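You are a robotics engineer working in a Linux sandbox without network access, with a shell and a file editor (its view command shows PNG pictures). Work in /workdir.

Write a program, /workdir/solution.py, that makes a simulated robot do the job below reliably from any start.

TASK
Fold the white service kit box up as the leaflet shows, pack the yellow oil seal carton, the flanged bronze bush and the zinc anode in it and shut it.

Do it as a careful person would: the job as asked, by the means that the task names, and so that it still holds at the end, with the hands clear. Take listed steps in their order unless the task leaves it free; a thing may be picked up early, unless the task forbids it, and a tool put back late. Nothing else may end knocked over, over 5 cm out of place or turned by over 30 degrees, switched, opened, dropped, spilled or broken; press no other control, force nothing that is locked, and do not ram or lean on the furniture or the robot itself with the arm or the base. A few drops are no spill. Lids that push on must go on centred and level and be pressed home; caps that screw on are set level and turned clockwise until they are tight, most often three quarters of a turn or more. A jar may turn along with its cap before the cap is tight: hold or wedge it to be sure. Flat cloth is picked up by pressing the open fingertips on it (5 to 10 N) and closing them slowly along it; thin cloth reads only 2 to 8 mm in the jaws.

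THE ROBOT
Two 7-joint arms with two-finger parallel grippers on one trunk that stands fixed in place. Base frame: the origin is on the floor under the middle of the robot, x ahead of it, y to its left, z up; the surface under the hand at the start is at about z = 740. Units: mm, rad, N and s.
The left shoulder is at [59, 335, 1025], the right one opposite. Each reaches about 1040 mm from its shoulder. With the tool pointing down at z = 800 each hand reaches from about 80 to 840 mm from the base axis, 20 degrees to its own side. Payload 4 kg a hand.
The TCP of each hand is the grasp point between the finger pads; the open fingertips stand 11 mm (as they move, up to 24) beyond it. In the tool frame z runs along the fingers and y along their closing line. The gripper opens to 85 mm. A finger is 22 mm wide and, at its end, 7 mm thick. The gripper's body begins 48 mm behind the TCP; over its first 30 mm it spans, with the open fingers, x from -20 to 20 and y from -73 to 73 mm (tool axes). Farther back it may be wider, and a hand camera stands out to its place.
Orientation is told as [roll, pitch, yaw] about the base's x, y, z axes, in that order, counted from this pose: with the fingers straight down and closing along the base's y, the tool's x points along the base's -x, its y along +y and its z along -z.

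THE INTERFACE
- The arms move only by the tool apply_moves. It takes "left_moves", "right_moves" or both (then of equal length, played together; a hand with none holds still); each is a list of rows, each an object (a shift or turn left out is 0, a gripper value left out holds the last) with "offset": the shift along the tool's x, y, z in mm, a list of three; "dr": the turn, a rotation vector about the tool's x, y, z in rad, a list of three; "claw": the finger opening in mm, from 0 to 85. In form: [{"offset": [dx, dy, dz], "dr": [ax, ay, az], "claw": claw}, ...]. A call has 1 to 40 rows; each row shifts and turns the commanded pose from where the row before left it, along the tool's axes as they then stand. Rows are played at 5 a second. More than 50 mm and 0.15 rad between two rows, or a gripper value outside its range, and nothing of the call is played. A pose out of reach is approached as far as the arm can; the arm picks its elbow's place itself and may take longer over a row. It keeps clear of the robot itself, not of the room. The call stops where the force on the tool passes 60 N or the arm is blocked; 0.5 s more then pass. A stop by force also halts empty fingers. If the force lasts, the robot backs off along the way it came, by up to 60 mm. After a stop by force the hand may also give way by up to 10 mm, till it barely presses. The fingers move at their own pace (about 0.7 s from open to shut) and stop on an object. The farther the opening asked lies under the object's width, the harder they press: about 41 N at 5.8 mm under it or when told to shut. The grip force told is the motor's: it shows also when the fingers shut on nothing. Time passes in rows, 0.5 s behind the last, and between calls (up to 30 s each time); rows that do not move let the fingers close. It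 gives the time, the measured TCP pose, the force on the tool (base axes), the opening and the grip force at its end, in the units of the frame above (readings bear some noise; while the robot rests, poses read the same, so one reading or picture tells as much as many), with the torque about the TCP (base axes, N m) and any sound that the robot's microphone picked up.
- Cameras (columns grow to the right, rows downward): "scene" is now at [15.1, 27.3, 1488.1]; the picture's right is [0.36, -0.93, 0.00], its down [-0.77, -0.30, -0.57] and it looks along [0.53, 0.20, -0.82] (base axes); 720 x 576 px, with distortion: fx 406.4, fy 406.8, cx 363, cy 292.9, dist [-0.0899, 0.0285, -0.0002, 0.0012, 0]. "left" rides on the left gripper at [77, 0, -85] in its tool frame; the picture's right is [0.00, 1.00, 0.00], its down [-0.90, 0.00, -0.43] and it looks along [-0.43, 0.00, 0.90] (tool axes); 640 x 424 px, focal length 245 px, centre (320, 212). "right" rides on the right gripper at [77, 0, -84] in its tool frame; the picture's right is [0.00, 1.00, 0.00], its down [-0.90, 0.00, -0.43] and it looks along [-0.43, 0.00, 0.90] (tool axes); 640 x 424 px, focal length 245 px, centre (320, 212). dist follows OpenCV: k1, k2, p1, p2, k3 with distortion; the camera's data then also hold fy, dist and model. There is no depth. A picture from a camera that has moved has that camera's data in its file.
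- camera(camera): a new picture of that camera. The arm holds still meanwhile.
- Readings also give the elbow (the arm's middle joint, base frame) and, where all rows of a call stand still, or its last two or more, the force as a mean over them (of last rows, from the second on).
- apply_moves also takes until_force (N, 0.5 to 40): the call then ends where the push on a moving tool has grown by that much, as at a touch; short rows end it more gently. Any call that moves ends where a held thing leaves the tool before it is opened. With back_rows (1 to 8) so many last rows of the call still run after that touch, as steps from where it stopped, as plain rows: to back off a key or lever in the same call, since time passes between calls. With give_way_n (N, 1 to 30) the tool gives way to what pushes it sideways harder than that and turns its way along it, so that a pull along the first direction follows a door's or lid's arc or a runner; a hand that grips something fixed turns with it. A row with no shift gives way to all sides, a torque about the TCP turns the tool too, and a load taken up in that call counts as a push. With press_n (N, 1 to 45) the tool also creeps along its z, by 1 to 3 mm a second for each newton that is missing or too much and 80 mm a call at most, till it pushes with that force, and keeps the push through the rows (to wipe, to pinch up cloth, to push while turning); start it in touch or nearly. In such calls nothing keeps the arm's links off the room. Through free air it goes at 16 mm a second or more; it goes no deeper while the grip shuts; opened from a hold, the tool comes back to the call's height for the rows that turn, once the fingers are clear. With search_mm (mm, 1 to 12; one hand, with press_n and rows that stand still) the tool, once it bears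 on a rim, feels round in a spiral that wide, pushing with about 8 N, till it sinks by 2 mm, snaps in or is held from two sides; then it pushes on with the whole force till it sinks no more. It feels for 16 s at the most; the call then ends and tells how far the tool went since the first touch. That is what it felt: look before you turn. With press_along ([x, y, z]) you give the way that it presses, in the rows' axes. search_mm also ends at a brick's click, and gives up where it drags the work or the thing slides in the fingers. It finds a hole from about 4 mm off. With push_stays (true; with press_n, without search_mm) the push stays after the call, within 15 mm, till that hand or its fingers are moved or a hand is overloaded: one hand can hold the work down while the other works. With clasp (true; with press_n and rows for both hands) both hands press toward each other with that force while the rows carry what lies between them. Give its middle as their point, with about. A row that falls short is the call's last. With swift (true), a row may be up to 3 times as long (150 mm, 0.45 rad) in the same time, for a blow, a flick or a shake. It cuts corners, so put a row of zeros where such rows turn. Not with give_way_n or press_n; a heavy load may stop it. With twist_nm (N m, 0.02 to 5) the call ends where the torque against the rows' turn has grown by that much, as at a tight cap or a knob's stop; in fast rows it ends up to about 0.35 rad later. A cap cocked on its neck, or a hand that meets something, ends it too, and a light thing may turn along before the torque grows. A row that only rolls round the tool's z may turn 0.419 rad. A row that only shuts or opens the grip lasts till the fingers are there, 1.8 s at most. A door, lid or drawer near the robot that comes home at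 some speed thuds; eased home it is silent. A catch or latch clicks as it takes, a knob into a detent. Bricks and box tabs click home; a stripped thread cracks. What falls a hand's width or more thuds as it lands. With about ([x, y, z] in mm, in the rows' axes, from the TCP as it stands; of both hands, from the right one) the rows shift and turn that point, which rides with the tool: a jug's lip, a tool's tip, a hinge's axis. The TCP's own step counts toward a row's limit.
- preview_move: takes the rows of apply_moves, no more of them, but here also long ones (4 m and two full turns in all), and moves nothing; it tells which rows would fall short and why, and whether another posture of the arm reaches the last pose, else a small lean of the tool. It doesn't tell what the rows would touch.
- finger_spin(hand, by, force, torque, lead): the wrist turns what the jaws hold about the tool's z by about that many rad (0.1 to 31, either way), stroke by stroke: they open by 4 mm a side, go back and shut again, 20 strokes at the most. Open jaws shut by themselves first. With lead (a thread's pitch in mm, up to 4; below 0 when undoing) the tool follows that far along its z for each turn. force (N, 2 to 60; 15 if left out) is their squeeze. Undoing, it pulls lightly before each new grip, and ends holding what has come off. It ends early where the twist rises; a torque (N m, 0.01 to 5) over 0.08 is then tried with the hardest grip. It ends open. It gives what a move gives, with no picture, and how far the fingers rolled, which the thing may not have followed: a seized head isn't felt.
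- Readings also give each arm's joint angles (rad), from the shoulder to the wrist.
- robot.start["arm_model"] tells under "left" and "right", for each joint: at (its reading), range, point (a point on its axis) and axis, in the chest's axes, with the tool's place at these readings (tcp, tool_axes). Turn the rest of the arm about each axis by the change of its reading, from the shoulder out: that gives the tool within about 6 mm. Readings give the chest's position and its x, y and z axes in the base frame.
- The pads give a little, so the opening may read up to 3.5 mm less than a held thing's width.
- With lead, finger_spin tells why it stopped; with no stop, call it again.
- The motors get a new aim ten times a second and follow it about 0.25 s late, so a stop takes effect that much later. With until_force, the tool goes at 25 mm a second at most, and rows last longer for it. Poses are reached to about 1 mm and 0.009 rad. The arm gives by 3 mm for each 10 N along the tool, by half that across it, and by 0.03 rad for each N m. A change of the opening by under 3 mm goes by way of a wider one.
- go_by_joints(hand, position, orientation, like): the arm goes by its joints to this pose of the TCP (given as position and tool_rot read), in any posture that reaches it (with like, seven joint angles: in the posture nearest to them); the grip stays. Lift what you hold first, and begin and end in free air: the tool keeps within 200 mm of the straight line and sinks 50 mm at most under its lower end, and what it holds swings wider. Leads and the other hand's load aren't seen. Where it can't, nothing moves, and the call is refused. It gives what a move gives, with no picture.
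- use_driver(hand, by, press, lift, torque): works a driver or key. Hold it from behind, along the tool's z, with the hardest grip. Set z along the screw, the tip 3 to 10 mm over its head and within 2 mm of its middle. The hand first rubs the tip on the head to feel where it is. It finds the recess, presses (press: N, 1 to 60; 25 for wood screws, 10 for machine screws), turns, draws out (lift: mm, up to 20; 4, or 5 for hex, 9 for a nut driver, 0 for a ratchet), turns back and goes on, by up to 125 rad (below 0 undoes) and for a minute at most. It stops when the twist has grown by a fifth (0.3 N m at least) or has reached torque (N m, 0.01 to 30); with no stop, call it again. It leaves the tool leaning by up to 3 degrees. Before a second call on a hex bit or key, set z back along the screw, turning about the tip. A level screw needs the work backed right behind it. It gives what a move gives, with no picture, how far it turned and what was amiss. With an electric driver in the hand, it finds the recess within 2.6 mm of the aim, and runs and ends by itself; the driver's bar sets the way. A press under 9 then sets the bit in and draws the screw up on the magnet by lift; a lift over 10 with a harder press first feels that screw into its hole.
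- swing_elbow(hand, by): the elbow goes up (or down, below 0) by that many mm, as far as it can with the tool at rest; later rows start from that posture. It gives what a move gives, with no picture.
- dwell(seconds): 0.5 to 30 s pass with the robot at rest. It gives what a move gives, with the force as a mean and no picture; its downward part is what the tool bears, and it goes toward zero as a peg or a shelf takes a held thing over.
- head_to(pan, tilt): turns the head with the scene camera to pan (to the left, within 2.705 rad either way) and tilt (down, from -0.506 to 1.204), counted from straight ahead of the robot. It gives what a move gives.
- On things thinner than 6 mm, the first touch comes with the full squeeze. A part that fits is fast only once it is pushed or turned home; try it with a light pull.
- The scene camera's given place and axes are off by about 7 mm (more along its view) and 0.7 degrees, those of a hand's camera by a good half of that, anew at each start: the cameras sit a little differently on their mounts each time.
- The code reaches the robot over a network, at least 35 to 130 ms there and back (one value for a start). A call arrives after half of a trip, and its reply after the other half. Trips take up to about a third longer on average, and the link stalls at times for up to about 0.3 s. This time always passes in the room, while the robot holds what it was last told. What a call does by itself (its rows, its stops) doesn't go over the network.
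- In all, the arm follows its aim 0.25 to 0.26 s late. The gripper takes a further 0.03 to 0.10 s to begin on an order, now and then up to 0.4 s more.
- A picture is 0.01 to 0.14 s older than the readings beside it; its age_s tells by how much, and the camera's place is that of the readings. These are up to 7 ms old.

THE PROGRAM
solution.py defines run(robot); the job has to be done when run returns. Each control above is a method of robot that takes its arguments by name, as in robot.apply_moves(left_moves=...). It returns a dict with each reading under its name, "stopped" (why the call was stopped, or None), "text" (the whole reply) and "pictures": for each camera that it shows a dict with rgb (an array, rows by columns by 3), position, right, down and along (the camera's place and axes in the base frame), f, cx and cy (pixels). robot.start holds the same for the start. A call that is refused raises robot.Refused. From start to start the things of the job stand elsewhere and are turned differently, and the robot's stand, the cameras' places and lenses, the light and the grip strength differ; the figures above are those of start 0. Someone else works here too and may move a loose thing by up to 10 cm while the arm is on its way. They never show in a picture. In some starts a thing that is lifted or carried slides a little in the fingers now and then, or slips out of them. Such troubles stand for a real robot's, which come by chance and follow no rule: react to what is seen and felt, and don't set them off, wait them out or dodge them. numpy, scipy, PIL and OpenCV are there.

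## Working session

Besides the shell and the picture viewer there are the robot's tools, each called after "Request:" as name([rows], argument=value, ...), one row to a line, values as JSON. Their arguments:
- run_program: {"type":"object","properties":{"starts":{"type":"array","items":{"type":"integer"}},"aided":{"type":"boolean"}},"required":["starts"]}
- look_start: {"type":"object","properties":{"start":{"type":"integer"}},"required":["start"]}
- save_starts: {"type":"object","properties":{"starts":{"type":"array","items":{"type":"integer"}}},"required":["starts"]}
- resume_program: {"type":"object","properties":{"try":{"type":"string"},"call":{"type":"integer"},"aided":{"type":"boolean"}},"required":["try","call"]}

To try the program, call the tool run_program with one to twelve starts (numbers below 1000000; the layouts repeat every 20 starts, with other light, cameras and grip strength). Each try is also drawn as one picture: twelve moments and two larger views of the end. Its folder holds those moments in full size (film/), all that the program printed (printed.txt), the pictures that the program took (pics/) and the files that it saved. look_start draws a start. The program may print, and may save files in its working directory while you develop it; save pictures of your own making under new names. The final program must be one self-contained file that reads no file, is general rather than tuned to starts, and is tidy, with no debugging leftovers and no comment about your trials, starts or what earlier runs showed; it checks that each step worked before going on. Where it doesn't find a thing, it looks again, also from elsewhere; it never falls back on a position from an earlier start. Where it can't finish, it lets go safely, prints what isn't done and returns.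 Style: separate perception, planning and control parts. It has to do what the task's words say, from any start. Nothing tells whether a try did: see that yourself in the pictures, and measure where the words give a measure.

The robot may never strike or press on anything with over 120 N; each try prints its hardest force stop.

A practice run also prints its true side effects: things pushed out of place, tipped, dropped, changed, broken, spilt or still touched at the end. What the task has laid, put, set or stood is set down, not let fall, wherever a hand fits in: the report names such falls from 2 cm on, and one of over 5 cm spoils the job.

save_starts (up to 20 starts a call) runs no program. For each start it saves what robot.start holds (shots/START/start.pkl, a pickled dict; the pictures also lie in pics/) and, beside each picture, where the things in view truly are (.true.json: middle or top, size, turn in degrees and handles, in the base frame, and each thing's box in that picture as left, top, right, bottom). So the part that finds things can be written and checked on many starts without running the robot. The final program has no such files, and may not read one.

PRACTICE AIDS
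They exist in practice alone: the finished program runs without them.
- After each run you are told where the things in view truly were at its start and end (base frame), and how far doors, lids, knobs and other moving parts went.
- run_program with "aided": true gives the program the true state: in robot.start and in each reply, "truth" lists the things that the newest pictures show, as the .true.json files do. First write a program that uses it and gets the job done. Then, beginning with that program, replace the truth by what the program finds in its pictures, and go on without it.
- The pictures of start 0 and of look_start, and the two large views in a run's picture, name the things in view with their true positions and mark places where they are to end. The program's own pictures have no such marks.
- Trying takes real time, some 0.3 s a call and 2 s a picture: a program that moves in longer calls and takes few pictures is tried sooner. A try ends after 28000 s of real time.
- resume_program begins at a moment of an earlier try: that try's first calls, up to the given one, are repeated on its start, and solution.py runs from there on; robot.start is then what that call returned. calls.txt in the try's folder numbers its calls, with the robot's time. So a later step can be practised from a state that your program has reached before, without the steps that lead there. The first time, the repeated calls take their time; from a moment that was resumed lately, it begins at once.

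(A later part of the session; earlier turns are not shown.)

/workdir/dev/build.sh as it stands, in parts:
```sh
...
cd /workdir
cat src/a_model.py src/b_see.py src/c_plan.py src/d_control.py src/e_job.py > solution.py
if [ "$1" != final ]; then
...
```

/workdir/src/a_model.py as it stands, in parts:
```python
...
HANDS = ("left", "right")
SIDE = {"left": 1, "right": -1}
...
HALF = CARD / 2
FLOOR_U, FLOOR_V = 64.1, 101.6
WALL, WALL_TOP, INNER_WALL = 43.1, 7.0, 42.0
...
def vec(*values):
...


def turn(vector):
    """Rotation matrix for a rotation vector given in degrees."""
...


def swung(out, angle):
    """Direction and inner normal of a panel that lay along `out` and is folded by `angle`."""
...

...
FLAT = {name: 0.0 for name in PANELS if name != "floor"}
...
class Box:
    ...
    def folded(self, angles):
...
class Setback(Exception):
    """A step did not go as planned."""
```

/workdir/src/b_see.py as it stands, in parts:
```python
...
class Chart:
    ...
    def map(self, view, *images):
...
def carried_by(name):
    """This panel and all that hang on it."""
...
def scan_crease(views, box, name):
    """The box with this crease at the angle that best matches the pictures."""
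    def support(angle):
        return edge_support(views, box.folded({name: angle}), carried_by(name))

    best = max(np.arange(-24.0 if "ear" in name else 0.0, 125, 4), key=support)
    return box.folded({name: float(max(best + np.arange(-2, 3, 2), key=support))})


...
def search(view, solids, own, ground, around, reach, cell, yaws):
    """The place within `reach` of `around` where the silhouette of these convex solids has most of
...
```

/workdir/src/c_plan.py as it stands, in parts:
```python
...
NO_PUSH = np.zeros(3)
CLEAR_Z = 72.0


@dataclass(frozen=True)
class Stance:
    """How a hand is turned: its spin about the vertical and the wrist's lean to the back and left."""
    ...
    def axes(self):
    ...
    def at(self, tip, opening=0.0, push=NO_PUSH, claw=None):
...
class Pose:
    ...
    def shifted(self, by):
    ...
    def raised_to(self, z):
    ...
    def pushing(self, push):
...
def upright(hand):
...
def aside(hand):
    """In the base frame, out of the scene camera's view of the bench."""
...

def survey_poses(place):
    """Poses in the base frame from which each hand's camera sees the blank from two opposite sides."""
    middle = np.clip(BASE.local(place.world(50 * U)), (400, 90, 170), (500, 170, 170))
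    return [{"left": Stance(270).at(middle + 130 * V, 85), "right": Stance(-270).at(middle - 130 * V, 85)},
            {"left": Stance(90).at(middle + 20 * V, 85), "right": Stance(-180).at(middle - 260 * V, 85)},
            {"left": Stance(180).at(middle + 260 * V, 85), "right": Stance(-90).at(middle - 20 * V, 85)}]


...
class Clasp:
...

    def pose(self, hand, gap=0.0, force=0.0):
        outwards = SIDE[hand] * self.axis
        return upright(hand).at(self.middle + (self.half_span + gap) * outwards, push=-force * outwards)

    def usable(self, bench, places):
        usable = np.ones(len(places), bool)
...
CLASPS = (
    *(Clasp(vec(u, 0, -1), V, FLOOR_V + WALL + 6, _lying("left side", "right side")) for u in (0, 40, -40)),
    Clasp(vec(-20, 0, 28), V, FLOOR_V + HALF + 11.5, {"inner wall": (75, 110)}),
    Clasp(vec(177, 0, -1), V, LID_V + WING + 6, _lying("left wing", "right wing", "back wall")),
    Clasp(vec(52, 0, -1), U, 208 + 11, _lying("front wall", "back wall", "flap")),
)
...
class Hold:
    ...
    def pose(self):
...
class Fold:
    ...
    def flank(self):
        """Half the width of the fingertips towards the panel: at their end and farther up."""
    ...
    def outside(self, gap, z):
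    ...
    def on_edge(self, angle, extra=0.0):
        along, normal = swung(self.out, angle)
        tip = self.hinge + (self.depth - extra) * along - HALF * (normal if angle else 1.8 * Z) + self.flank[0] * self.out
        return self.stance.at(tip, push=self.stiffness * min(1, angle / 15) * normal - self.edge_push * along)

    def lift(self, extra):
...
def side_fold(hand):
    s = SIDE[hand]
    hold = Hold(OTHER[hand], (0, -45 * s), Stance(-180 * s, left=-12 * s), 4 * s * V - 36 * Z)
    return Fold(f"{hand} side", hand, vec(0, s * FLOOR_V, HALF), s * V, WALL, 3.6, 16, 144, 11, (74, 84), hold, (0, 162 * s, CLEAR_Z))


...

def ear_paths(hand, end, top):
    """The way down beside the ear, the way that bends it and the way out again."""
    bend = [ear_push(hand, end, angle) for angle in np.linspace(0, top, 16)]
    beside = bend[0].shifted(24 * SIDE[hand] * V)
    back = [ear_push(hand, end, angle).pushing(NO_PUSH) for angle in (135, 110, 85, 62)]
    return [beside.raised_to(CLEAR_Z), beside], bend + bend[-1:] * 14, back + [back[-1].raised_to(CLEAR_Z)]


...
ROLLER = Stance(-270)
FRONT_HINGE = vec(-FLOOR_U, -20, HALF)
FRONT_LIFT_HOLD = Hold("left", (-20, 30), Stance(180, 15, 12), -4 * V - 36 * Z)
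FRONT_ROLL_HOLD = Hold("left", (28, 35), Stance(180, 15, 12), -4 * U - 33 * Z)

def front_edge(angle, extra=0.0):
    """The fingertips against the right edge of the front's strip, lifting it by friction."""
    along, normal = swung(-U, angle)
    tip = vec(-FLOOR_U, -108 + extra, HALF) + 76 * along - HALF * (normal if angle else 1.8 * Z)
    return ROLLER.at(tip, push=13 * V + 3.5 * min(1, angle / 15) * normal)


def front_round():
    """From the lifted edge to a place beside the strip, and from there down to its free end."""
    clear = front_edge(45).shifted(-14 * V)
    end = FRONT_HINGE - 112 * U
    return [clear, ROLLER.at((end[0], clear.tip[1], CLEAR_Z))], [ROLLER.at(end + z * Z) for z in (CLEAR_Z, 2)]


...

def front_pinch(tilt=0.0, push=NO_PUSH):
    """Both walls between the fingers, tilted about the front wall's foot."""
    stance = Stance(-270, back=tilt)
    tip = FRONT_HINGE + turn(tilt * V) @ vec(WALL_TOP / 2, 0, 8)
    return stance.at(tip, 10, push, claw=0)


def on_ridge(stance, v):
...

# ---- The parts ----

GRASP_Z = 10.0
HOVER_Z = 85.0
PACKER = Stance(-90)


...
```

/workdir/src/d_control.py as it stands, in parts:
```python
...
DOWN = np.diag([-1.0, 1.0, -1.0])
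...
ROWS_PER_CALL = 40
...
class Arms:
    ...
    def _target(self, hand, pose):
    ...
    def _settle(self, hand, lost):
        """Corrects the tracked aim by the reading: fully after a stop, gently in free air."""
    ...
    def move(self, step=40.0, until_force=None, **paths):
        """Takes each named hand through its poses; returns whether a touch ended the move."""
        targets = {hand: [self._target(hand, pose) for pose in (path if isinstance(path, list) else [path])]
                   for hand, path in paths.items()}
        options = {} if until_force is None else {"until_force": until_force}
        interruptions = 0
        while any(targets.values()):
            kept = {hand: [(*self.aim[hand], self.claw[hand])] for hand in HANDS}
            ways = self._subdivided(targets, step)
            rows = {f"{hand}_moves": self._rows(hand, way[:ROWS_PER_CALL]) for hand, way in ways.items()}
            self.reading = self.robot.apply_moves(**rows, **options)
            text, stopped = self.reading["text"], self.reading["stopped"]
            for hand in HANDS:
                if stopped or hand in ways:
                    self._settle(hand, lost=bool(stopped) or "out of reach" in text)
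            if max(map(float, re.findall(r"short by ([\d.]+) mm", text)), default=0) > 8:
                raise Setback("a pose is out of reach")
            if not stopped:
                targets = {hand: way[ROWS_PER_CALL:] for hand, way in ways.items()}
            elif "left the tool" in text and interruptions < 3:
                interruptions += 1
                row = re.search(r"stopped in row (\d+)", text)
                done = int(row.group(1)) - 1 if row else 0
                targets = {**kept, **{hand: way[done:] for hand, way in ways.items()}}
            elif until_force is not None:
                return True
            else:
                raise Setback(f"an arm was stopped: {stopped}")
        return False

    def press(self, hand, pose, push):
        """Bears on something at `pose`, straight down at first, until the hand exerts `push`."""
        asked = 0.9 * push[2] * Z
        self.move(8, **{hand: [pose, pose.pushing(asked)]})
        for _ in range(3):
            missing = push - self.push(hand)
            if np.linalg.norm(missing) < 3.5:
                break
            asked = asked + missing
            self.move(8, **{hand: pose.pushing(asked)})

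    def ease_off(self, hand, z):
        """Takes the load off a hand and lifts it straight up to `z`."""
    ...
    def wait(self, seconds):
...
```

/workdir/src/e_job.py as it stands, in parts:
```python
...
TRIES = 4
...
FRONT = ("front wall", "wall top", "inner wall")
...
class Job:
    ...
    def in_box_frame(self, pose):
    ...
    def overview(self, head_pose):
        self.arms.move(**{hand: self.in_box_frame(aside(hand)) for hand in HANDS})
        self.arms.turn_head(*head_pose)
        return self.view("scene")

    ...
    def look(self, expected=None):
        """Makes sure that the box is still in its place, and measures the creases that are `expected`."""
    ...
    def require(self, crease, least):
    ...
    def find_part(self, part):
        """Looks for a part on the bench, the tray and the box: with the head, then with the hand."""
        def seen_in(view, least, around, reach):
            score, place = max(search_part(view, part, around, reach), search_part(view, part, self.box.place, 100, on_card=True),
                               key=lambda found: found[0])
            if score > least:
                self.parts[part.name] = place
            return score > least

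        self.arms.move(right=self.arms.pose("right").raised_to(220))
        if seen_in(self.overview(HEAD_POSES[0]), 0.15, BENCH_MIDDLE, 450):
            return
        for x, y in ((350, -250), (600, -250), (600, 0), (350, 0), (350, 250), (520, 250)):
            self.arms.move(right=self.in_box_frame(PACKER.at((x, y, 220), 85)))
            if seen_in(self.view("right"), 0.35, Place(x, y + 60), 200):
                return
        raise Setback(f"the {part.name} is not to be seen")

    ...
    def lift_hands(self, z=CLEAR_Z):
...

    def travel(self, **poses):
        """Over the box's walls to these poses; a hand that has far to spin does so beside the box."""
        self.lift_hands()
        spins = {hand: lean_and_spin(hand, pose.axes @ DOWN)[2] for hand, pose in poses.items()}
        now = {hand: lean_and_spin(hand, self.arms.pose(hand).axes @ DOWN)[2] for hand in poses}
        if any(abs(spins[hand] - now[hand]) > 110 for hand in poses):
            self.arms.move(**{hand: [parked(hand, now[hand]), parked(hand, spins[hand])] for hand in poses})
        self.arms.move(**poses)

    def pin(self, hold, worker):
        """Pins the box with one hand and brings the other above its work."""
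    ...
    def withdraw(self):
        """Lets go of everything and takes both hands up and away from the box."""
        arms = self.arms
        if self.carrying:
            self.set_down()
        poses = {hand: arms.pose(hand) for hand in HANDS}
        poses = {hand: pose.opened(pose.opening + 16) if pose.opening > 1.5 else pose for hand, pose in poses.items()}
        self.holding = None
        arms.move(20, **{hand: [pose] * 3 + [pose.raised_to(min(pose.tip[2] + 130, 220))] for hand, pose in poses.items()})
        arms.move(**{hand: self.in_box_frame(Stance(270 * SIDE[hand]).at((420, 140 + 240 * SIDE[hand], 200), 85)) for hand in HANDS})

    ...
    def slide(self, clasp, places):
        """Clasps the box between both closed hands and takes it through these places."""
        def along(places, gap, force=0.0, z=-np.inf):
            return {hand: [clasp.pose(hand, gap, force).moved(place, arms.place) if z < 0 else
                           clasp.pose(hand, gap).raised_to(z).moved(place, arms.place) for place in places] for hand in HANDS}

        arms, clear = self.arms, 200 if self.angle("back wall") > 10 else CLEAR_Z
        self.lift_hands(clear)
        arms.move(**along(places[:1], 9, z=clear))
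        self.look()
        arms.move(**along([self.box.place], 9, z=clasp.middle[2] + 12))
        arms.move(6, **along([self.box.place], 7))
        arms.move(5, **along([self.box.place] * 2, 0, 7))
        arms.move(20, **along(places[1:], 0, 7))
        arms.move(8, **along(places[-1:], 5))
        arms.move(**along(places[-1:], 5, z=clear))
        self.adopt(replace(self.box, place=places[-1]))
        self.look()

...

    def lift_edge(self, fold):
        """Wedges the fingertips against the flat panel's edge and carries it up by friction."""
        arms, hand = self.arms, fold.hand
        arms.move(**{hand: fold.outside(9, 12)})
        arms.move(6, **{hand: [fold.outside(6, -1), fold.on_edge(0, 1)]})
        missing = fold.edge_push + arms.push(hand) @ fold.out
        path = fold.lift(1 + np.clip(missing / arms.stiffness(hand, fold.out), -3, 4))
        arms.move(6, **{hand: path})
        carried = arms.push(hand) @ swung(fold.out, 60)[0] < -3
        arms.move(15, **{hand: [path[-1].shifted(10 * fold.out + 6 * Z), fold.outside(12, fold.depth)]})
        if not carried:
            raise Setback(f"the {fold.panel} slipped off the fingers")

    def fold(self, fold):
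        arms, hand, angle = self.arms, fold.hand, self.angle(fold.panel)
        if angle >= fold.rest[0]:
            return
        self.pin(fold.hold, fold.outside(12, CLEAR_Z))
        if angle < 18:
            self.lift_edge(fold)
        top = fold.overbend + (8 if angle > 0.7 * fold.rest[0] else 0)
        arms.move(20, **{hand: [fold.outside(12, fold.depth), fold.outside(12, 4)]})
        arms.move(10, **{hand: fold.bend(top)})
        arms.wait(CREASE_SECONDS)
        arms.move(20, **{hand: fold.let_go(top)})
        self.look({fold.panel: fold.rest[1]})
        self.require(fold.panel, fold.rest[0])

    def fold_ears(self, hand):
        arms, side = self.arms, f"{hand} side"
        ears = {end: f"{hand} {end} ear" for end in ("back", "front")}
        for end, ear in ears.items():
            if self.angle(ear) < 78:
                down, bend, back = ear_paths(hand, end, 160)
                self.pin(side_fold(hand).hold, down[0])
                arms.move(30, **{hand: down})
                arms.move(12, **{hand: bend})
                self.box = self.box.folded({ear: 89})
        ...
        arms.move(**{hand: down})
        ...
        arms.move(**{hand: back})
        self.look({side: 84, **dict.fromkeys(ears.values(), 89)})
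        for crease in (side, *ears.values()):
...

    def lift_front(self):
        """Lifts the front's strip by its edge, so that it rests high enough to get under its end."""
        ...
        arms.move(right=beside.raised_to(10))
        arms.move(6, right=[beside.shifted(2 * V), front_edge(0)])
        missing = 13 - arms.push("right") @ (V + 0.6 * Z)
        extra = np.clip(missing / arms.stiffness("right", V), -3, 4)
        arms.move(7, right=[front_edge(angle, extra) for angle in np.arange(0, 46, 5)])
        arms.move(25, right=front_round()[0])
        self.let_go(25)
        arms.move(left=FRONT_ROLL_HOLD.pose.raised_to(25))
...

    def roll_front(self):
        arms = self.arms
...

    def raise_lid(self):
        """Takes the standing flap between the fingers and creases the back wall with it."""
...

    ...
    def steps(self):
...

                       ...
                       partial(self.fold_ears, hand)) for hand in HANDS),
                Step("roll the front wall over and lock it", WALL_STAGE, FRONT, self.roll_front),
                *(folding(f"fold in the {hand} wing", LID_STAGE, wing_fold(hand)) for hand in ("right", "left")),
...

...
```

```bash
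cd /workdir; cp -r src src_042; python3 - <<'EOF'
import re
p='src/c_plan.py'; s=open(p).read()
a=s.index('def front_round():'); b=s.index('def front_pinch(')
new='''def on_strip(wall, top=0.0, inner=0.0, distance=INNER_WALL):
    """A point on the inner wall's outer face and its inward normal, for these three crease angles."""
    point = FRONT_HINGE
    for length, angle in ((WALL, wall), (WALL_TOP, wall + top), (distance, wall + top + inner)):
        along, normal = swung(-U, angle)
        point = point + length * along
    return point - HALF * normal, normal


def front_fork(wall, top, opening=5.0, force=0.0):
    """The fingers loosely round the strip, down to the crease on top of the front wall."""
    tip = FRONT_HINGE + WALL * swung(-U, wall)[0] + 1.5 * swung(-U, wall + top)[0]
    return Stance(-270, back=wall + top - 90, left=-6).at(tip, opening, -force * Z)


def front_scoop(wall, top, inner):
    """The way down round the strip with open fingers, and the way that stands it up between them."""
    if wall + top + inner > 55:
        crease, end = front_fork(wall, top).tip, on_strip(wall, top, inner)[0]
        entry = ROLLER.at(((crease[0] + end[0]) / 2, crease[1], crease[2] + 2), abs(crease[0] - end[0]) + 32)
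        return entry, [front_fork(wall, 90 - wall, 30)] + [front_fork(wall, 90 - wall)] * 3 + [front_fork(75, 15)] * 6
    stance, poses = Stance(-270, back=-8), []
    for angle in np.linspace(max(10, wall - 5), 62, 9):
        end, normal = on_strip(angle)
        pad = np.maximum(end - np.interp(angle, [30, 60], [14, 22]) * stance.axes @ Z, (-np.inf, -np.inf, 2))
        push = 3.2 * normal - np.interp(angle, [10, 15, 30, 62], [0, 7, 7, 0]) * swung(-U, angle)[0]
        poses.append(stance.at(pad + 35 * stance.axes @ -V, 70, push))
    return poses[0].shifted(-10 * U), poses + [front_fork(60, 22, 30)] + [front_fork(58, 30)] * 3


def front_curl():
    """Creases the top of the wall over the inner fingertip, and the way out again."""
    bend = [front_fork(wall, top, force=7) for wall, top in ((50, 45), (40, 64), (30, 85))]
    opened = front_fork(45, 55, 40)
    return bend, [front_fork(45, 55)] + [opened] * 3 + [opened.shifted(65 * opened.axes @ Z)]


def front_roll_in(wall, top):
    """The inner finger raises the wall by the strip and swings the strip in, while the outer one
    comes down behind the wall and backs it."""
    def straddling(angles, distance, force, outer, lean):
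        stance = Stance(-270, back=-lean)
        point, normal = on_strip(*angles, distance)
        across, up = stance.axes @ -V, stance.axes @ Z
        corners = np.array([0 * up, 6 * across, 11.5 * across + 6 * up])
        pad = point - corners[np.argmax(corners @ normal)]
        opening = np.clip((pad[0] - outer) / across[0], 0, 46)
        return stance.at(pad - across * opening / 2, opening, force * (normal if normal[0] > 0 else normal[2] * Z))

    stages = [((wall - 12, top, 2), 32, 0, -200, 5), ((wall, top, 2), 32, 1, -200, 5), (((wall + 76) / 2, top + 10, 4), 31, 3, -200, 9),
              ((76, 68, 7), 29, 4, -100, 12), ((84, 74, 9), 29, 5, -80, 14), ((88, 82, 11), 30, 6, -70, 14)]
    swing = [((89, 92, 16), 32, 7, -66, 12), ((89, 96, 28), 35, 7, -66, 8), ((89, 96, 40), 36, 7, -66, 5),
             ((89, 96, 52), 37, 7, -66, 2), ((89, 96, 62), 37, 5, -66, 0)]
    return [straddling(*stage) for stage in stages], [straddling(*stage) for stage in swing for _ in range(3)]


'''
s=s[:a]+new+s[b:]
s=s.replace('''def front_edge(angle, extra=0.0):
    """The fingertips against the right edge of the front's strip, lifting it by friction."""
    along, normal = swung(-U, angle)
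    tip = vec(-FLOOR_U, -108 + extra, HALF) + 76 * along - HALF * (normal if angle else 1.8 * Z)
    return ROLLER.at(tip, push=13 * V + 3.5 * min(1, angle / 15) * normal)
''','''def front_edge(angle, extra=0.0):
    """The fingertips against the right edge of the front's strip, lifting it by friction."""
    along, normal = swung(-U, angle)
    tip = vec(-FLOOR_U, -108 + extra, HALF) + 76 * along - HALF * normal
    return ROLLER.at(tip, push=13 * V + np.interp(angle, [0, 5, 15], [-BENCH_PUSH, 1.2, 3.5]) * normal)
''')
s=s.replace('''        tip = self.hinge + (self.depth - extra) * along - HALF * (normal if angle else 1.8 * Z) + self.flank[0] * self.out
        return self.stance.at(tip, push=self.stiffness * min(1, angle / 15) * normal - self.edge_push * along)
''','''        tip = self.hinge + (self.depth - extra) * along - HALF * normal + self.flank[0] * self.out
        lift = np.interp(angle, [0, 5, 15], [-BENCH_PUSH, self.stiffness / 3, self.stiffness])
        return self.stance.at(tip, push=lift * normal - self.edge_push * along)
''')
s=s.replace('CLEAR_Z = 72.0\n','CLEAR_Z = 72.0\nBENCH_PUSH = 4.0\n')
s=s.replace('''    def pose(self, hand, gap=0.0, force=0.0):
        outwards = SIDE[hand] * self.axis
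        return upright(hand).at(self.middle + (self.half_span + gap) * outwards, push=-force * outwards)
''','''    def pose(self, hand, gap=0.0, force=0.0):
        outwards = SIDE[hand] * self.axis
        push = -force * outwards - BENCH_PUSH * Z * (self.middle[2] == 0)
        return upright(hand).at(self.middle + (self.half_span + gap) * outwards, push=push)
''')
s=s.replace('vec(u, 0, -1)','vec(u, 0, 0)').replace('vec(177, 0, -1)','vec(177, 0, 0)').replace('vec(52, 0, -1)','vec(52, 0, 0)')
s=s.replace('WALL, 3.6, 16, 144, 11, (74, 84)','WALL, 3.6, 16, 155, 14, (78, 89)')
s=s.replace('''def survey_poses(place):''','''ASIDE_JOINTS = {"left": [-0.33, 0.12, 0.1, 1.72, 0.0, 1.3, 0.46], "right": [-0.55, 0.12, -0.13, 1.71, 0.0, 1.3, 0.41]}


def survey_poses(place):''')
s=s.replace('\n\n\n\n\n# ---- The parts','\n\n\n# ---- The parts')
open(p,'w').write(s)

p='src/d_control.py'; s=open(p).read()
a=s.index('            text, stopped = self.reading'); b=s.index('    def press(')
s=s[:a]+'''            text, stopped = self.reading["text"], self.reading["stopped"]
            short = re.search(r"\\(row (\\d+):.*short by ([\\d.]+) mm", text)
            for hand in HANDS:
                if stopped or hand in ways:
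                    self._settle(hand, lost=bool(stopped or short))
            if short:
                interruptions += 1
                if float(short[2]) > 8 or interruptions > 4:
                    raise Setback("a pose is out of reach")
                targets = {hand: way[int(short[1]):] for hand, way in ways.items()}
            elif not stopped:
                targets = {hand: way[ROWS_PER_CALL:] for hand, way in ways.items()}
            elif "left the tool" in text and interruptions < 4:
                interruptions += 1
                row = re.search(r"stopped in row (\\d+)", text)
                targets = {**kept, **{hand: way[int(row[1]) - 1 if row else 0:] for hand, way in ways.items()}}
            elif until_force is not None:
                return True
            else:
                raise Setback(f"an arm was stopped: {stopped}")
        return False

    def swing(self, hand, pose, joints):
        """Goes to a pose through free air, in the posture nearest to these joint angles."""
        position, rotation, _ = self._target(hand, pose)
        orientation = Rotation.from_matrix(rotation @ DOWN).as_euler("xyz")
        self.reading = self.robot.go_by_joints(hand=hand, position=position.tolist(), orientation=orientation.tolist(), like=joints)
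        self._settle(hand, lost=True)

'''+s[b:]
open(p,'w').write(s)

p='src/e_job.py'; s=open(p).read()
s=s.replace('''        self.arms.move(**{hand: self.in_box_frame(aside(hand)) for hand in HANDS})
        self.arms.turn_head''','''        self.step_aside()
        self.arms.turn_head''')
s=s.replace('''        self.arms.move(right=self.arms.pose("right").raised_to(220))
        if seen_in''','''        if seen_in''')
s=s.replace('''    def travel(self, **poses):''','''    def step_aside(self):
        """Takes both arms out of the scene camera's view, into a posture that leaves the wrists room to turn."""
        self.lift_hands(220)
        for hand in HANDS:
            self.arms.swing(hand, self.in_box_frame(aside(hand)), ASIDE_JOINTS[hand])

    def travel(self, **poses):''')
s=s.replace('''        arms.move(20, **{hand: [pose] * 3 + [pose.raised_to(min(pose.tip[2] + 130, 220))] for hand, pose in poses.items()})
''','''        with suppress(Setback):
            arms.move(20, **{hand: [pose] * 3 + [pose.raised_to(220)] for hand, pose in poses.items()})
        for hand in HANDS:
            arms.swing(hand, self.in_box_frame(aside(hand)), ASIDE_JOINTS[hand])
''')
s=s.replace('''        arms.move(6, **along([self.box.place], 7))
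        arms.move(5, **along([self.box.place] * 2, 0, 7))
''','''        here = [self.box.place]
        arms.move(4, **{hand: sum((along(here, *stage)[hand] for stage in ((7, 0), (7, 0), (-2, 0), (0, 7), (0, 7))), []) for hand in HANDS})
        if max(arms.pose(hand).tip[2] for hand in HANDS) > clasp.middle[2] + 2.2:
            raise Setback("a hand stands on the card, not beside it")
''')
s=s.replace('''        arms.move(6, **{hand: [fold.outside(6, -1), fold.on_edge(0, 1)]})
''','''        self.wedge(hand, fold.on_edge(0, 1), -fold.out)
''')
s=s.replace('''    def lift_edge(self, fold):
        """Wedges the fingertips against the flat panel's edge and carries it up by friction."""''','''    def wedge(self, hand, pose, direction):
        """Slides the fingertips along the bench up to an edge of the card, and then presses on it."""
        beside, touching = (pose.shifted(gap * direction).pushing(-BENCH_PUSH * Z) for gap in (-7, 2))
        self.arms.move(5, **{hand: [beside, beside, touching, touching, pose]})

    def lift_edge(self, fold):
        """Wedges the fingertips against the flat panel's edge and carries it up by friction."""''')
s=s.replace('''        arms.move(6, right=[beside.shifted(2 * V), front_edge(0)])
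''','''        self.wedge("right", front_edge(0), V)
''')
s=s.replace("arms.push(\"right\") @ (V + 0.6 * Z)","arms.push(\"right\") @ V")
s=s.replace('''        arms.move(25, right=front_round()[0])
''','''        clear = front_edge(45).shifted(-14 * V)
        arms.move(25, right=[clear, clear.raised_to(CLEAR_Z)])
''')
s=s.replace('self.look({side: 84, ','self.look({side: 88, ')
a=s.index('    def roll_front(self):'); b=s.index('    def raise_lid(')
s=s[:a]+'''    def curl_front(self):
        """Stands the strip up between the fingers and creases the top of the front wall with them."""
        arms = self.arms
        entry, scoop = front_scoop(*map(self.angle, FRONT))
        bend, release = front_curl()
        self.pin(FRONT_ROLL_HOLD, entry.raised_to(100))
        arms.move(20, right=entry)
        arms.move(9, right=scoop + bend)
        arms.wait(4)
        arms.move(15, right=release)
        self.box = self.box.folded({"inner wall": min(self.angle("inner wall"), 30) + 2})
        self.look({"front wall": 38, "wall top": 46})
        self.require("front wall", 20)
        self.require("wall top", 25)

    def roll_front(self):
        """Rolls the strip over the ears and works its tabs across the floor into their slots."""
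        arms = self.arms
        rise, swing = front_roll_in(self.angle("front wall"), self.angle("wall top"))
        arms.move(right=[rise[0].raised_to(100), rise[0]])
        arms.move(7, right=rise)
        if arms.move(7, until_force=18, right=swing):
            raise Setback("the inner wall sticks on the ears")
        arms.move(8, right=[front_pinch()] * 5)
        for rock in itertools.count():
            if arms.opening("right") < 12.5:
                break
            if rock == TRIES or arms.opening("right") > 32:
                raise Setback("the inner wall does not swing home")
            arms.move(8, right=[front_pinch(tilt) for tilt in (-2, -4, -6, -8, -8, -8, -6, -4, -2, 0, 3, 0)])
        arms.move(4, right=[front_pinch(push=-25 * Z)] * 3)
        opened = ROLLER.at(front_pinch().tip, 30)
        arms.move(8, right=[front_pinch()] + [opened] * 4)
        arms.move(right=[opened.raised_to(CLEAR_Z), FRONT_LOOKOUT])
        self.box = self.box.folded({name: 89 for name in FLAT if "side" in name or "ear" in name})
        self.look(dict.fromkeys(FRONT, 90))

    def lock_front(self):
        arms = self.arms
        if not is_rolled(self.box):
            if sum(map(self.angle, FRONT)) < 9:
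                self.lift_front()
            self.curl_front()
            self.roll_front()
        if not is_rolled(self.box):
            raise Setback("the inner wall has sprung out again")
        ridge = on_ridge(ROLLER, -20)
        self.pin(FRONT_ROLL_HOLD, ridge.raised_to(CLEAR_Z))
        arms.press("right", ridge, -32 * Z)
        arms.move(right=[arms.ease_off("right", CLEAR_Z), FRONT_LOOKOUT])
        self.look(dict.fromkeys(FRONT, 90))
        if not is_rolled(self.box):
            raise Setback("the front wall is not locked")
        self.box = self.box.folded(dict.fromkeys(FRONT, 90))

'''+s[b:]
s=s.replace('WALL_STAGE, FRONT, self.roll_front)','WALL_STAGE, FRONT, self.lock_front)')
open(p,'w').write(s)
p='src/c_plan.py'; s=open(p).read()
s=s.replace('''def front_edge(''','''def is_rolled(box):
    return box.shape["front wall"] > 76 and box.shape["wall top"] + box.shape["inner wall"] > 150


def front_edge(''')
s=s.replace('''FRONT_LIFT_HOLD =''','''FRONT_LOOKOUT = ROLLER.at((-60, -130, CLEAR_Z))
FRONT_LIFT_HOLD =''')
open(p,'w').write(s)
EOF
cat > /tmp/q.py <<'EOF'
exec(open('/workdir/dev/lg.py').read())
def show(ps):
    for p in ps: print(p.tip, round(float(p.opening)), p.push, (p.axes@Z).round(2))
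print(ROLLER.axes@V)
e,s=front_scoop(15,1,1); show([e]+s); print()
r,s=front_roll_in(38,46); show(r+s[::3])
EOF
python3 /tmp/q.py
```

```text
[-1. -0.  0.]
[-128.4  -20.     7. ] 70 [0. 0. 0.] [-0.1  0.   1. ]
[-118.4  -20.     7. ] 70 [0.6 0.  3.2] [-0.1  0.   1. ]
[-116.2  -20.    17.2] 70 [7.6 0.  1.1] [-0.1  0.   1. ]
[-112.8  -20.    27.1] 70 [7.7 0.  0.2] [-0.1  0.   1. ]
[-108.3  -20.    36.5] 70 [ 7.7  0.  -0.7] [-0.1  0.   1. ]
[-102.5  -20.    43.8] 70 [ 6.5  0.  -0.8] [-0.1  0.   1. ]
[-95.8 -20.   50.3] 70 [ 5.3  0.  -0.5] [-0.1  0.   1. ]
[-88.2 -20.   55.9] 70 [ 4.3  0.  -0. ] [-0.1  0.   1. ]
[-79.8 -20.   60.7] 70 [3.4 0.  0.6] [-0.1  0.   1. ]
[-70.8 -20.   65.1] 70 [2.8 0.  1.5] [-0.1  0.   1. ]
[-85.9 -20.   40.1] 30 [-0. -0. -0.] [-0.1 -0.1  1. ]
[-87.  -20.   39.3] 5 [-0. -0. -0.] [-0.  -0.1  1. ]
[-87.  -20.   39.3] 5 [-0. -0. -0.] [-0.  -0.1  1. ]
[-87.  -20.   39.3] 5 [-0. -0. -0.] [-0.  -0.1  1. ]

[-148.9  -20.    48.3] 46 [0. 0. 0.] [-0.1  0.   1. ]
[-136.2  -20.    57.6] 46 [1.  0.  0.1] [-0.1  0.   1. ]
[-105.1  -20.    60.8] 46 [ 2.7  0.  -1.4] [-0.2  0.   1. ]
[-72.5 -20.   56.4] 46 [ 1.9  0.  -3.5] [-0.2  0.   1. ]
[-56.5 -20.   49. ] 46 [ 1.1  0.  -4.9] [-0.2  0.   1. ]
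[-49.3 -20.   41.2] 43 [-0. -0. -6.] [-0.2  0.   1. ]
[-46.4 -20.   32. ] 40 [-0.  -0.  -6.7] [-0.2  0.   1. ]
[-46.9 -20.   23.1] 39 [-0.  -0.  -5.9] [-0.1  0.   1. ]
[-48.8 -20.   17.7] 35 [-0.  -0.  -4.9] [-0.1  0.   1. ]
[-51.3 -20.   12.9] 29 [-0.  -0.  -3.8] [-0.  0.  1.]
[-54.1 -20.   10.2] 24 [-0. -0. -2.] [0. 0. 1.]
```

```bash
cd /workdir; python3 - <<'EOF'
p='src/e_job.py'; s=open(p).read()
s=s.replace("(8 if angle > 0.7 * fold.rest[0] else 0)","(5 if angle > 0.7 * fold.rest[0] else 0)")
s=s.replace("self.look({fold.panel: fold.rest[1]})","self.look({**dict.fromkeys(carried_by(fold.panel), -16), fold.panel: fold.rest[1]})")
s=s.replace("ear_paths(hand, end, 160)","ear_paths(hand, end, min(0, self.angle(ear)))")
open(p,'w').write(s)
p='src/c_plan.py'; s=open(p).read()
s=s.replace("def ear_paths(hand, end, top):","def ear_paths(hand, end, start):")
s=s.replace("np.linspace(0, top, 16)]\n    beside = bend[0].shifted(24 *","np.linspace(start, 160, 18)]\n    beside = bend[0].shifted(22 *")
open(p,'w').write(s)
p='src/b_see.py'; s=open(p).read()
s=s.replace('-24.0 if "ear"','-48.0 if "ear"')
open(p,'w').write(s)
EOF
dev/build.sh True 0 99
```

```text
1888 solution.py
```

Request:
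run_program(starts=[16,15,2,4], aided=true)

```text
start 16: the program ran to its end; ended at 675 s after 340 calls; force stops 0; side effects: kit seal is still touched; picture: runs/047_start16/film.png
truly, at the start (base frame, mm): white service kit box middle [521.0, 204.0, 741.0], turned -16.0 degrees; yellow oil seal carton middle [689.0, -44.0, 753.0], turned -92.0 degrees; white service kit box inside top [521.0, 206.0, 743.0], turned -16.0 degrees; flanged bronze bush middle [607.0, -41.0, 755.0], turned -92.0 degrees; zinc anode middle [527.0, -38.0, 753.0], turned -92.0 degrees; white service kit box left lid wing middle [460.0, 398.0, 741.0], turned to 0.0 degrees (shut 90.0, open 0.0); white service kit box left back ear middle [427.0, 320.0, 741.0], turned to 0.0 degrees (shut 90.0, open 0.0); white service kit box back wall middle [545.0, 286.0, 741.0], turned to -0.0 degrees (shut 90.0, open 0.0); white service kit box lid middle [567.0, 364.0, 741.0], turned to -0.0 degrees (shut 90.0, open 0.0); white service kit box lid flap middle [589.0, 437.0, 741.0], turned to 0.0 degrees (shut 90.0, open 0.0); white service kit box left side middle [402.0, 239.0, 741.0], turned to 0.0 degrees (shut 90.0, open 0.0); white service kit box right lid wing middle [677.0, 335.0, 741.0], turned to 0.0 degrees (shut 90.0, open 0.0); white service kit box right back ear middle [663.0, 251.0, 741.0], turned to 0.0 degrees (shut 90.0, open 0.0); white service kit box left front ear middle [378.0, 154.0, 741.0], turned to -0.0 degrees (shut 90.0, open 0.0); white service kit box front wall middle [497.0, 122.0, 741.0], turned to -0.0 degrees (shut 90.0, open 0.0); white service kit box right side middle [639.0, 169.0, 741.0], turned to 0.0 degrees (shut 90.0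, open 0.0)
truly, at the end (base frame, mm): white service kit box middle [397.0, 196.0, 741.0], turned -90.0 degrees; yellow oil seal carton middle [690.0, -45.0, 753.0], turned -92.0 degrees; white service kit box inside top [399.0, 196.0, 743.0], turned -90.0 degrees; flanged bronze bush middle [607.0, -41.0, 755.0], turned -92.0 degrees; zinc anode middle [527.0, -38.0, 753.0], turned -92.0 degrees; blue picking tray middle [607.0, -41.0, 745.0], turned -92.0 degrees; white service kit box left lid wing middle [538.0, 294.0, 814.0], turned to 89.5 degrees (shut 90.0, open 0.0); white service kit box right lid wing middle [539.0, 99.0, 814.0], turned to 89.1 degrees (shut 90.0, open 0.0); white service kit box left back ear middle [458.0, 273.0, 762.0], turned to 88.9 degrees (shut 90.0, open 0.0); white service kit box left side middle [397.0, 297.0, 763.0], turned to 91.7 degrees (shut 90.0, open 0.0); white service kit box lid flap middle [594.0, 197.0, 851.0], turned to 53.9 degrees (shut 90.0, open 0.0); white service kit box lid middle [545.0, 197.0, 800.0], turned to 0.5 degrees (shut 90.0, open 0.0); white service kit box back wall middle [479.0, 196.0, 754.0], turned to 34.4 degrees (shut 90.0, open 0.0); white service kit box right back ear middle [459.0, 120.0, 762.0], turned to 87.7 degrees (shut 90.0, open 0.0); white service kit box wall top middle [336.0, 196.0, 784.0], turned to 93.5 degrees (shut 90.0, open 0.0); orange towel middle [680.0, -341.0, 761.0]
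truly, parts that move: white service kit box left lid wing turns from 90 (shut) to 0 (open) degrees: 0 at the start, 0 to 152.5 on the way, 89.5 at the end; white service kit box left back ear turns from 90 (shut) to 0 (open) degrees: 0 at the start, -71.5 to 158.4 on the way, 88.9 at the end; white service kit box back wall turns from 90 (shut) to 0 (open) degrees: -0 at the start, -0.3 to 72.5 on the way, 34.4 at the end; white service kit box lid turns from 90 (shut) to 0 (open) degrees: -0 at the start, -0.3 to 8.9 on the way, 0.5 at the end; white service kit box lid flap turns from 90 (shut) to 0 (open) degrees: 0 at the start, 0 to 94.1 on the way, 53.9 at the end; white service kit box left side turns from 90 (shut) to 0 (open) degrees: 0 at the start, 0 to 158.5 on the way, 91.7 at the end; white service kit box right lid wing turns from 90 (shut) to 0 (open) degrees: 0 at the start, 0 to 151.7 on the way, 89.1 at the end; white service kit box right back ear turns from 90 (shut) to 0 (open) degrees: 0 at the start, -59.4 to 156.2 on the way, 87.7 at the end
Try 1 to roll the front wall over and lock it: the inner wall sticks on the ears.
Try 2 to roll the front wall over and lock it: the inner wall sticks on the ears.
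eps = lambda: [replace(s, action=lambda s=s: (spy.say('==', s.name), s.action())) for s in steps[FIRST:LAST]]
                                                                               ~~~~~~~~^^
  File "solution.py", line 1673, in pack
    arms.move(right=carry_path(part, grasp))
                    ~~~~~~~~~~^^^^^^^^^^^^^
  File "solution.py", line 1074, in carry_path
    stops = [(0, np.copysign(215, v))] * (u > 40 and abs(v) > FLOOR_V) + [part.spot]
            ~~~~~~~~~~~~~~~~~~~~~~~~~~~^~~~~~~~~~~~~~~~~~~~~~~~~~~~~~~
TypeError: can't multiply sequence by non-int of type 'numpy.bool'

340 calls BW=34 lid=0 flap=54

start 15: the program ran to its end; ended at 554 s after 300 calls; force stops 0; side effects: kit seal is still touched; picture: runs/047_start15/film.png
truly, at the start (base frame, mm): white service kit box middle [378.0, 142.0, 741.0], turned -21.0 degrees; yellow oil seal carton middle [510.0, -122.0, 753.0], turned -97.0 degrees; white service kit box inside top [378.0, 144.0, 743.0], turned -21.0 degrees; flanged bronze bush middle [428.0, -112.0, 755.0], turned -97.0 degrees; zinc anode middle [349.0, -102.0, 753.0], turned -97.0 degrees; white service kit box right side middle [492.0, 97.0, 741.0], turned to 0.0 degrees (shut 90.0, open 0.0); blue picking tray middle [428.0, -112.0, 745.0], turned -97.0 degrees; white service kit box right back ear middle [523.0, 177.0, 741.0], turned to 0.0 degrees (shut 90.0, open 0.0); white service kit box back wall middle [409.0, 222.0, 741.0], turned to -0.0 degrees (shut 90.0, open 0.0); white service kit box right front ear middle [460.0, 16.0, 741.0], turned to -0.0 degrees (shut 90.0, open 0.0); white service kit box front wall middle [346.0, 62.0, 741.0], turned to -0.0 degrees (shut 90.0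, open 0.0); white service kit box wall top middle [337.0, 39.0, 741.0], turned to -0.0 degrees (shut 90.0, open 0.0); white service kit box inner wall middle [329.0, 16.0, 741.0], turned to 0.0 degrees (shut 90.0, open 0.0); white service kit box right lid wing middle [544.0, 259.0, 741.0], turned to 0.0 degrees (shut 90.0, open 0.0); white service kit box lid middle [438.0, 297.0, 741.0], turned to -0.0 degrees (shut 90.0, open 0.0); white service kit box left side middle [263.0, 187.0, 741.0], turned to 0.0 degrees (shut 90.0, open 0.0)
truly, at the end (base frame, mm): white service kit box middle [329.0, 109.0, 741.0], turned -80.0 degrees; yellow oil seal carton middle [510.0, -122.0, 753.0], turned -97.0 degrees; white service kit box inside top [330.0, 109.0, 743.0], turned -80.0 degrees; flanged bronze bush middle [428.0, -112.0, 755.0], turned -97.0 degrees; zinc anode middle [349.0, -102.0, 753.0], turned -97.0 degrees; blue picking tray middle [428.0, -112.0, 745.0], turned -97.0 degrees; white service kit box right lid wing middle [485.0, 38.0, 815.0], turned to 88.6 degrees (shut 90.0, open 0.0); white service kit box left lid wing middle [449.0, 230.0, 815.0], turned to 87.5 degrees (shut 90.0, open 0.0); white service kit box right back ear middle [403.0, 44.0, 762.0], turned to 89.4 degrees (shut 90.0, open 0.0); white service kit box right side middle [347.0, 9.0, 763.0], turned to 91.7 degrees (shut 90.0, open 0.0); white service kit box left back ear middle [375.0, 195.0, 762.0], turned to 89.2 degrees (shut 90.0, open 0.0); white service kit box left side middle [310.0, 208.0, 763.0], turned to 91.7 degrees (shut 90.0, open 0.0); orange towel middle [580.0, -341.0, 761.0]; white service kit box lid flap middle [519.0, 144.0, 852.0], turned to 60.2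 degrees (shut 90.0, open 0.0); white service kit box lid middle [474.0, 135.0, 801.0], turned to 0.6 degrees (shut 90.0, open 0.0); white service kit box back wall middle [409.0, 123.0, 754.0], turned to 35.0 degrees (shut 90.0, open 0.0)
truly, parts that move: white service kit box right side turns from 90 (shut) to 0 (open) degrees: 0 at the start, 0 to 152.3 on the way, 91.7 at the end; white service kit box right back ear turns from 90 (shut) to 0 (open) degrees: 0 at the start, -50.5 to 159.2 on the way, 89.4 at the end; white service kit box back wall turns from 90 (shut) to 0 (open) degrees: -0 at the start, -0.2 to 73.3 on the way, 35 at the end; white service kit box right front ear turns from 90 (shut) to 0 (open) degrees: -0 at the start, -50.5 to 157.2 on the way, 89.6 at the end; white service kit box front wall turns from 90 (shut) to 0 (open) degrees: -0 at the start, -0 to 90.5 on the way, 89.3 at the end; white service kit box wall top turns from 90 (shut) to 0 (open) degrees: -0 at the start, -0 to 98.4 on the way, 91.2 at the end; white service kit box inner wall turns from 90 (shut) to 0 (open) degrees: 0 at the start, 0 to 107.2 on the way, 87.9 at the end; white service kit box right lid wing turns from 90 (shut) to 0 (open) degrees: 0 at the start, 0 to 151.1 on the way, 88.6 at the end
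Try 1 to roll the front wall over and lock it: a pose is out of reach.
eps = lambda: [replace(s, action=lambda s=s: (spy.say('==', s.name), s.action())) for s in steps[FIRST:LAST]]
                                                                               ~~~~~~~~^^
  File "solution.py", line 1673, in pack
    arms.move(right=carry_path(part, grasp))
                    ~~~~~~~~~~^^^^^^^^^^^^^
  File "solution.py", line 1074, in carry_path
    stops = [(0, np.copysign(215, v))] * (u > 40 and abs(v) > FLOOR_V) + [part.spot]
            ~~~~~~~~~~~~~~~~~~~~~~~~~~~^~~~~~~~~~~~~~~~~~~~~~~~~~~~~~~
TypeError: can't multiply sequence by non-int of type 'numpy.bool'

300 calls BW=35 lid=1 flap=60

start 2: the program ran to its end; ended at 502 s after 273 calls; force stops 0; side effects: kit seal is still touched; picture: runs/047_start2/film.png
truly, at the start (base frame, mm): white service kit box middle [497.0, 185.0, 741.0], turned -24.0 degrees; yellow oil seal carton middle [384.0, -73.0, 753.0], turned 4.0 degrees; white service kit box inside top [498.0, 187.0, 743.0], turned -24.0 degrees; flanged bronze bush middle [390.0, -155.0, 755.0], turned 4.0 degrees; zinc anode middle [396.0, -235.0, 753.0], turned 4.0 degrees; white service kit box left back ear middle [420.0, 314.0, 741.0], turned to 0.0 degrees (shut 90.0, open 0.0); white service kit box back wall middle [533.0, 263.0, 741.0], turned to -0.0 degrees (shut 90.0, open 0.0); white service kit box left side middle [385.0, 236.0, 741.0], turned to 0.0 degrees (shut 90.0, open 0.0); white service kit box left lid wing middle [464.0, 386.0, 741.0], turned to 0.0 degrees (shut 90.0, open 0.0); white service kit box lid middle [566.0, 337.0, 741.0], turned to -0.0 degrees (shut 90.0, open 0.0); white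 service kit box front wall middle [462.0, 107.0, 741.0], turned to -0.0 degrees (shut 90.0, open 0.0); white service kit box left front ear middle [349.0, 156.0, 741.0], turned to -0.0 degrees (shut 90.0, open 0.0); white service kit box lid flap middle [597.0, 406.0, 741.0], turned to 0.0 degrees (shut 90.0, open 0.0); white service kit box right back ear middle [644.0, 212.0, 741.0], turned to 0.0 degrees (shut 90.0, open 0.0); white service kit box wall top middle [451.0, 84.0, 741.0], turned to -0.0 degrees (shut 90.0, open 0.0); white service kit box right side middle [609.0, 134.0, 741.0], turned to 0.0 degrees (shut 90.0, open 0.0)
truly, at the end (base frame, mm): white service kit box middle [378.0, 119.0, 741.0], turned -89.0 degrees; yellow oil seal carton middle [386.0, -74.0, 753.0], turned 5.0 degrees; white service kit box inside top [380.0, 120.0, 743.0], turned -89.0 degrees; flanged bronze bush middle [390.0, -155.0, 755.0], turned 4.0 degrees; zinc anode middle [396.0, -235.0, 753.0], turned 4.0 degrees; blue picking tray middle [390.0, -155.0, 745.0], turned 4.0 degrees; white service kit box right side middle [379.0, 19.0, 763.0], turned to 91.6 degrees (shut 90.0, open 0.0); white service kit box right back ear middle [440.0, 44.0, 762.0], turned to 88.9 degrees (shut 90.0, open 0.0); white service kit box right lid wing middle [521.0, 24.0, 814.0], turned to 88.9 degrees (shut 90.0, open 0.0); white service kit box left lid wing middle [518.0, 218.0, 814.0], turned to 89.1 degrees (shut 90.0, open 0.0); white service kit box inner wall middle [321.0, 119.0, 763.0], turned to 89.5 degrees (shut 90.0, open 0.0); white service kit box wall top middle [317.0, 119.0, 785.0], turned to 89.6 degrees (shut 90.0, open 0.0); white service kit box front wall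 middle [314.0, 119.0, 763.0], turned to 89.3 degrees (shut 90.0, open 0.0); white service kit box back wall middle [460.0, 120.0, 754.0], turned to 34.5 degrees (shut 90.0, open 0.0); white service kit box left back ear middle [439.0, 197.0, 762.0], turned to 88.1 degrees (shut 90.0, open 0.0); white service kit box left side middle [377.0, 220.0, 763.0], turned to 91.7 degrees (shut 90.0, open 0.0)
truly, parts that move: white service kit box left back ear turns from 90 (shut) to 0 (open) degrees: 0 at the start, -68.4 to 156.8 on the way, 88.1 at the end; white service kit box back wall turns from 90 (shut) to 0 (open) degrees: -0 at the start, -0.2 to 72.9 on the way, 34.5 at the end; white service kit box left side turns from 90 (shut) to 0 (open) degrees: 0 at the start, 0 to 157.5 on the way, 91.7 at the end; white service kit box left lid wing turns from 90 (shut) to 0 (open) degrees: 0 at the start, 0 to 151.9 on the way, 89.1 at the end; white service kit box lid turns from 90 (shut) to 0 (open) degrees: -0 at the start, -0.1 to 8.7 on the way, 0.4 at the end; white service kit box front wall turns from 90 (shut) to 0 (open) degrees: -0 at the start, -0 to 90.6 on the way, 89.3 at the end; white service kit box left front ear turns from 90 (shut) to 0 (open) degrees: -0 at the start, -68.4 to 157.9 on the way, 89.6 at the end; white service kit box lid flap turns from 90 (shut) to 0 (open) degrees: 0 at the start, 0 to 104.2 on the way, 60 at the end
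eps = lambda: [replace(s, action=lambda s=s: (spy.say('==', s.name), s.action())) for s in steps[FIRST:LAST]]
                                                                               ~~~~~~~~^^
  File "solution.py", line 1673, in pack
    arms.move(right=carry_path(part, grasp))
                    ~~~~~~~~~~^^^^^^^^^^^^^
  File "solution.py", line 1074, in carry_path
    stops = [(0, np.copysign(215, v))] * (u > 40 and abs(v) > FLOOR_V) + [part.spot]
            ~~~~~~~~~~~~~~~~~~~~~~~~~~~^~~~~~~~~~~~~~~~~~~~~~~~~~~~~~~
TypeError: can't multiply sequence by non-int of type 'numpy.bool'

273 calls BW=34 lid=0 flap=60

start 4: the program ran to its end; ended at 129 s after 60 calls; force stops 0; side effects: none; picture: runs/047_start4/film.png
truly, at the start (base frame, mm): white service kit box middle [551.0, 108.0, 741.0], turned -86.0 degrees; yellow oil seal carton middle [712.0, -135.0, 753.0], turned -96.0 degrees; white service kit box inside top [552.0, 108.0, 743.0], turned -86.0 degrees; flanged bronze bush middle [630.0, -126.0, 755.0], turned -96.0 degrees; zinc anode middle [551.0, -117.0, 753.0], turned -96.0 degrees; white service kit box left front ear middle [455.0, 225.0, 741.0], turned to -0.0 degrees (shut 90.0, open 0.0); white service kit box wall top middle [440.0, 101.0, 741.0], turned to -0.0 degrees (shut 90.0, open 0.0); white service kit box inner wall middle [416.0, 99.0, 741.0], turned to 0.0 degrees (shut 90.0, open 0.0); white service kit box front wall middle [465.0, 102.0, 741.0], turned to -0.0 degrees (shut 90.0, open 0.0); white service kit box left side middle [542.0, 231.0, 741.0], turned to 0.0 degrees (shut 90.0, open 0.0); blue picking tray middle [630.0, -126.0, 745.0], turned -96.0 degrees; white service kit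 box right front ear middle [472.0, -21.0, 741.0], turned to -0.0 degrees (shut 90.0, open 0.0); white service kit box left back ear middle [627.0, 237.0, 741.0], turned to 0.0 degrees (shut 90.0, open 0.0); white service kit box back wall middle [636.0, 114.0, 741.0], turned to -0.0 degrees (shut 90.0, open 0.0); white service kit box right side middle [559.0, -15.0, 741.0], turned to 0.0 degrees (shut 90.0, open 0.0); white service kit box right back ear middle [644.0, -8.0, 741.0], turned to 0.0 degrees (shut 90.0, open 0.0)
truly, at the end (base frame, mm): white service kit box middle [552.0, 112.0, 742.0], turned -88.0 degrees; yellow oil seal carton middle [713.0, -116.0, 753.0], turned -97.0 degrees; white service kit box inside top [554.0, 112.0, 743.0], turned -88.0 degrees; flanged bronze bush middle [632.0, -105.0, 755.0], turned -97.0 degrees; zinc anode middle [552.0, -95.0, 753.0], turned -97.0 degrees; white service kit box right front ear middle [468.0, -14.0, 742.0], turned to 0.1 degrees (shut 90.0, open 0.0); white service kit box left front ear middle [460.0, 232.0, 742.0], turned to 0.0 degrees (shut 90.0, open 0.0); white service kit box right side middle [556.0, -11.0, 742.0], turned to 0.1 degrees (shut 90.0, open 0.0); white service kit box left side middle [548.0, 235.0, 742.0], turned to 0.2 degrees (shut 90.0, open 0.0); blue picking tray middle [632.0, -105.0, 745.0], turned -97.0 degrees; white service kit box inner wall middle [417.0, 108.0, 742.0], turned to 0.0 degrees (shut 90.0, open 0.0); white service kit box wall top middle [441.0, 109.0, 742.0], turned to -0.0 degrees (shut 90.0, open 0.0); white service kit box front wall middle [466.0, 109.0, 742.0], turned to 0.0 degrees (shut 90.0, open 0.0); white service kit box right back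 ear middle [641.0, -8.0, 742.0], turned to 0.0 degrees (shut 90.0, open 0.0); white service kit box left back ear middle [633.0, 238.0, 742.0], turned to -0.0 degrees (shut 90.0, open 0.0); white service kit box back wall middle [638.0, 115.0, 742.0], turned to -0.0 degrees (shut 90.0, open 0.0)
truly, parts that move: white service kit box left front ear turns from 90 (shut) to 0 (open) degrees: -0 at the start, -0.1 to -0 on the way, 0 at the end; white service kit box wall top turns from 90 (shut) to 0 (open) degrees: -0 at the start, -0 to -0 on the way, -0 at the end; white service kit box inner wall turns from 90 (shut) to 0 (open) degrees: 0 at the start, 0 to 0 on the way, 0 at the end; white service kit box front wall turns from 90 (shut) to 0 (open) degrees: -0 at the start, -0.1 to -0 on the way, 0 at the end; white service kit box left side turns from 90 (shut) to 0 (open) degrees: 0 at the start, 0 to 0.4 on the way, 0.2 at the end; white service kit box right front ear turns from 90 (shut) to 0 (open) degrees: -0 at the start, -0 to 0.1 on the way, 0.1 at the end; white service kit box left back ear turns from 90 (shut) to 0 (open) degrees: 0 at the start, 0 to 0 on the way, -0 at the end; white service kit box back wall turns from 90 (shut) to 0 (open) degrees: -0 at the start, -0 to -0 on the way, -0 at the end
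Try 1 to fold up the right side: a hand stands on the card, not beside it.
Try 2 to fold up the right side: a hand stands on the card, not beside it.
Try 3 to fold up the right side: a hand stands on the card, not beside it.
Try 4 to fold up the right side: a hand stands on the card, not beside it.
Not done: fold up the right side; fold up the left side; fold in the left ears; fold in the right ears; roll the front wall over and lock it; fold in the right wing; fold in the left wing; fold in the flap; raise the lid; pack the oil seal carton; pack the bronze bush; pack the zinc anode; shut the box.
60 calls BW=-0 lid=0
```

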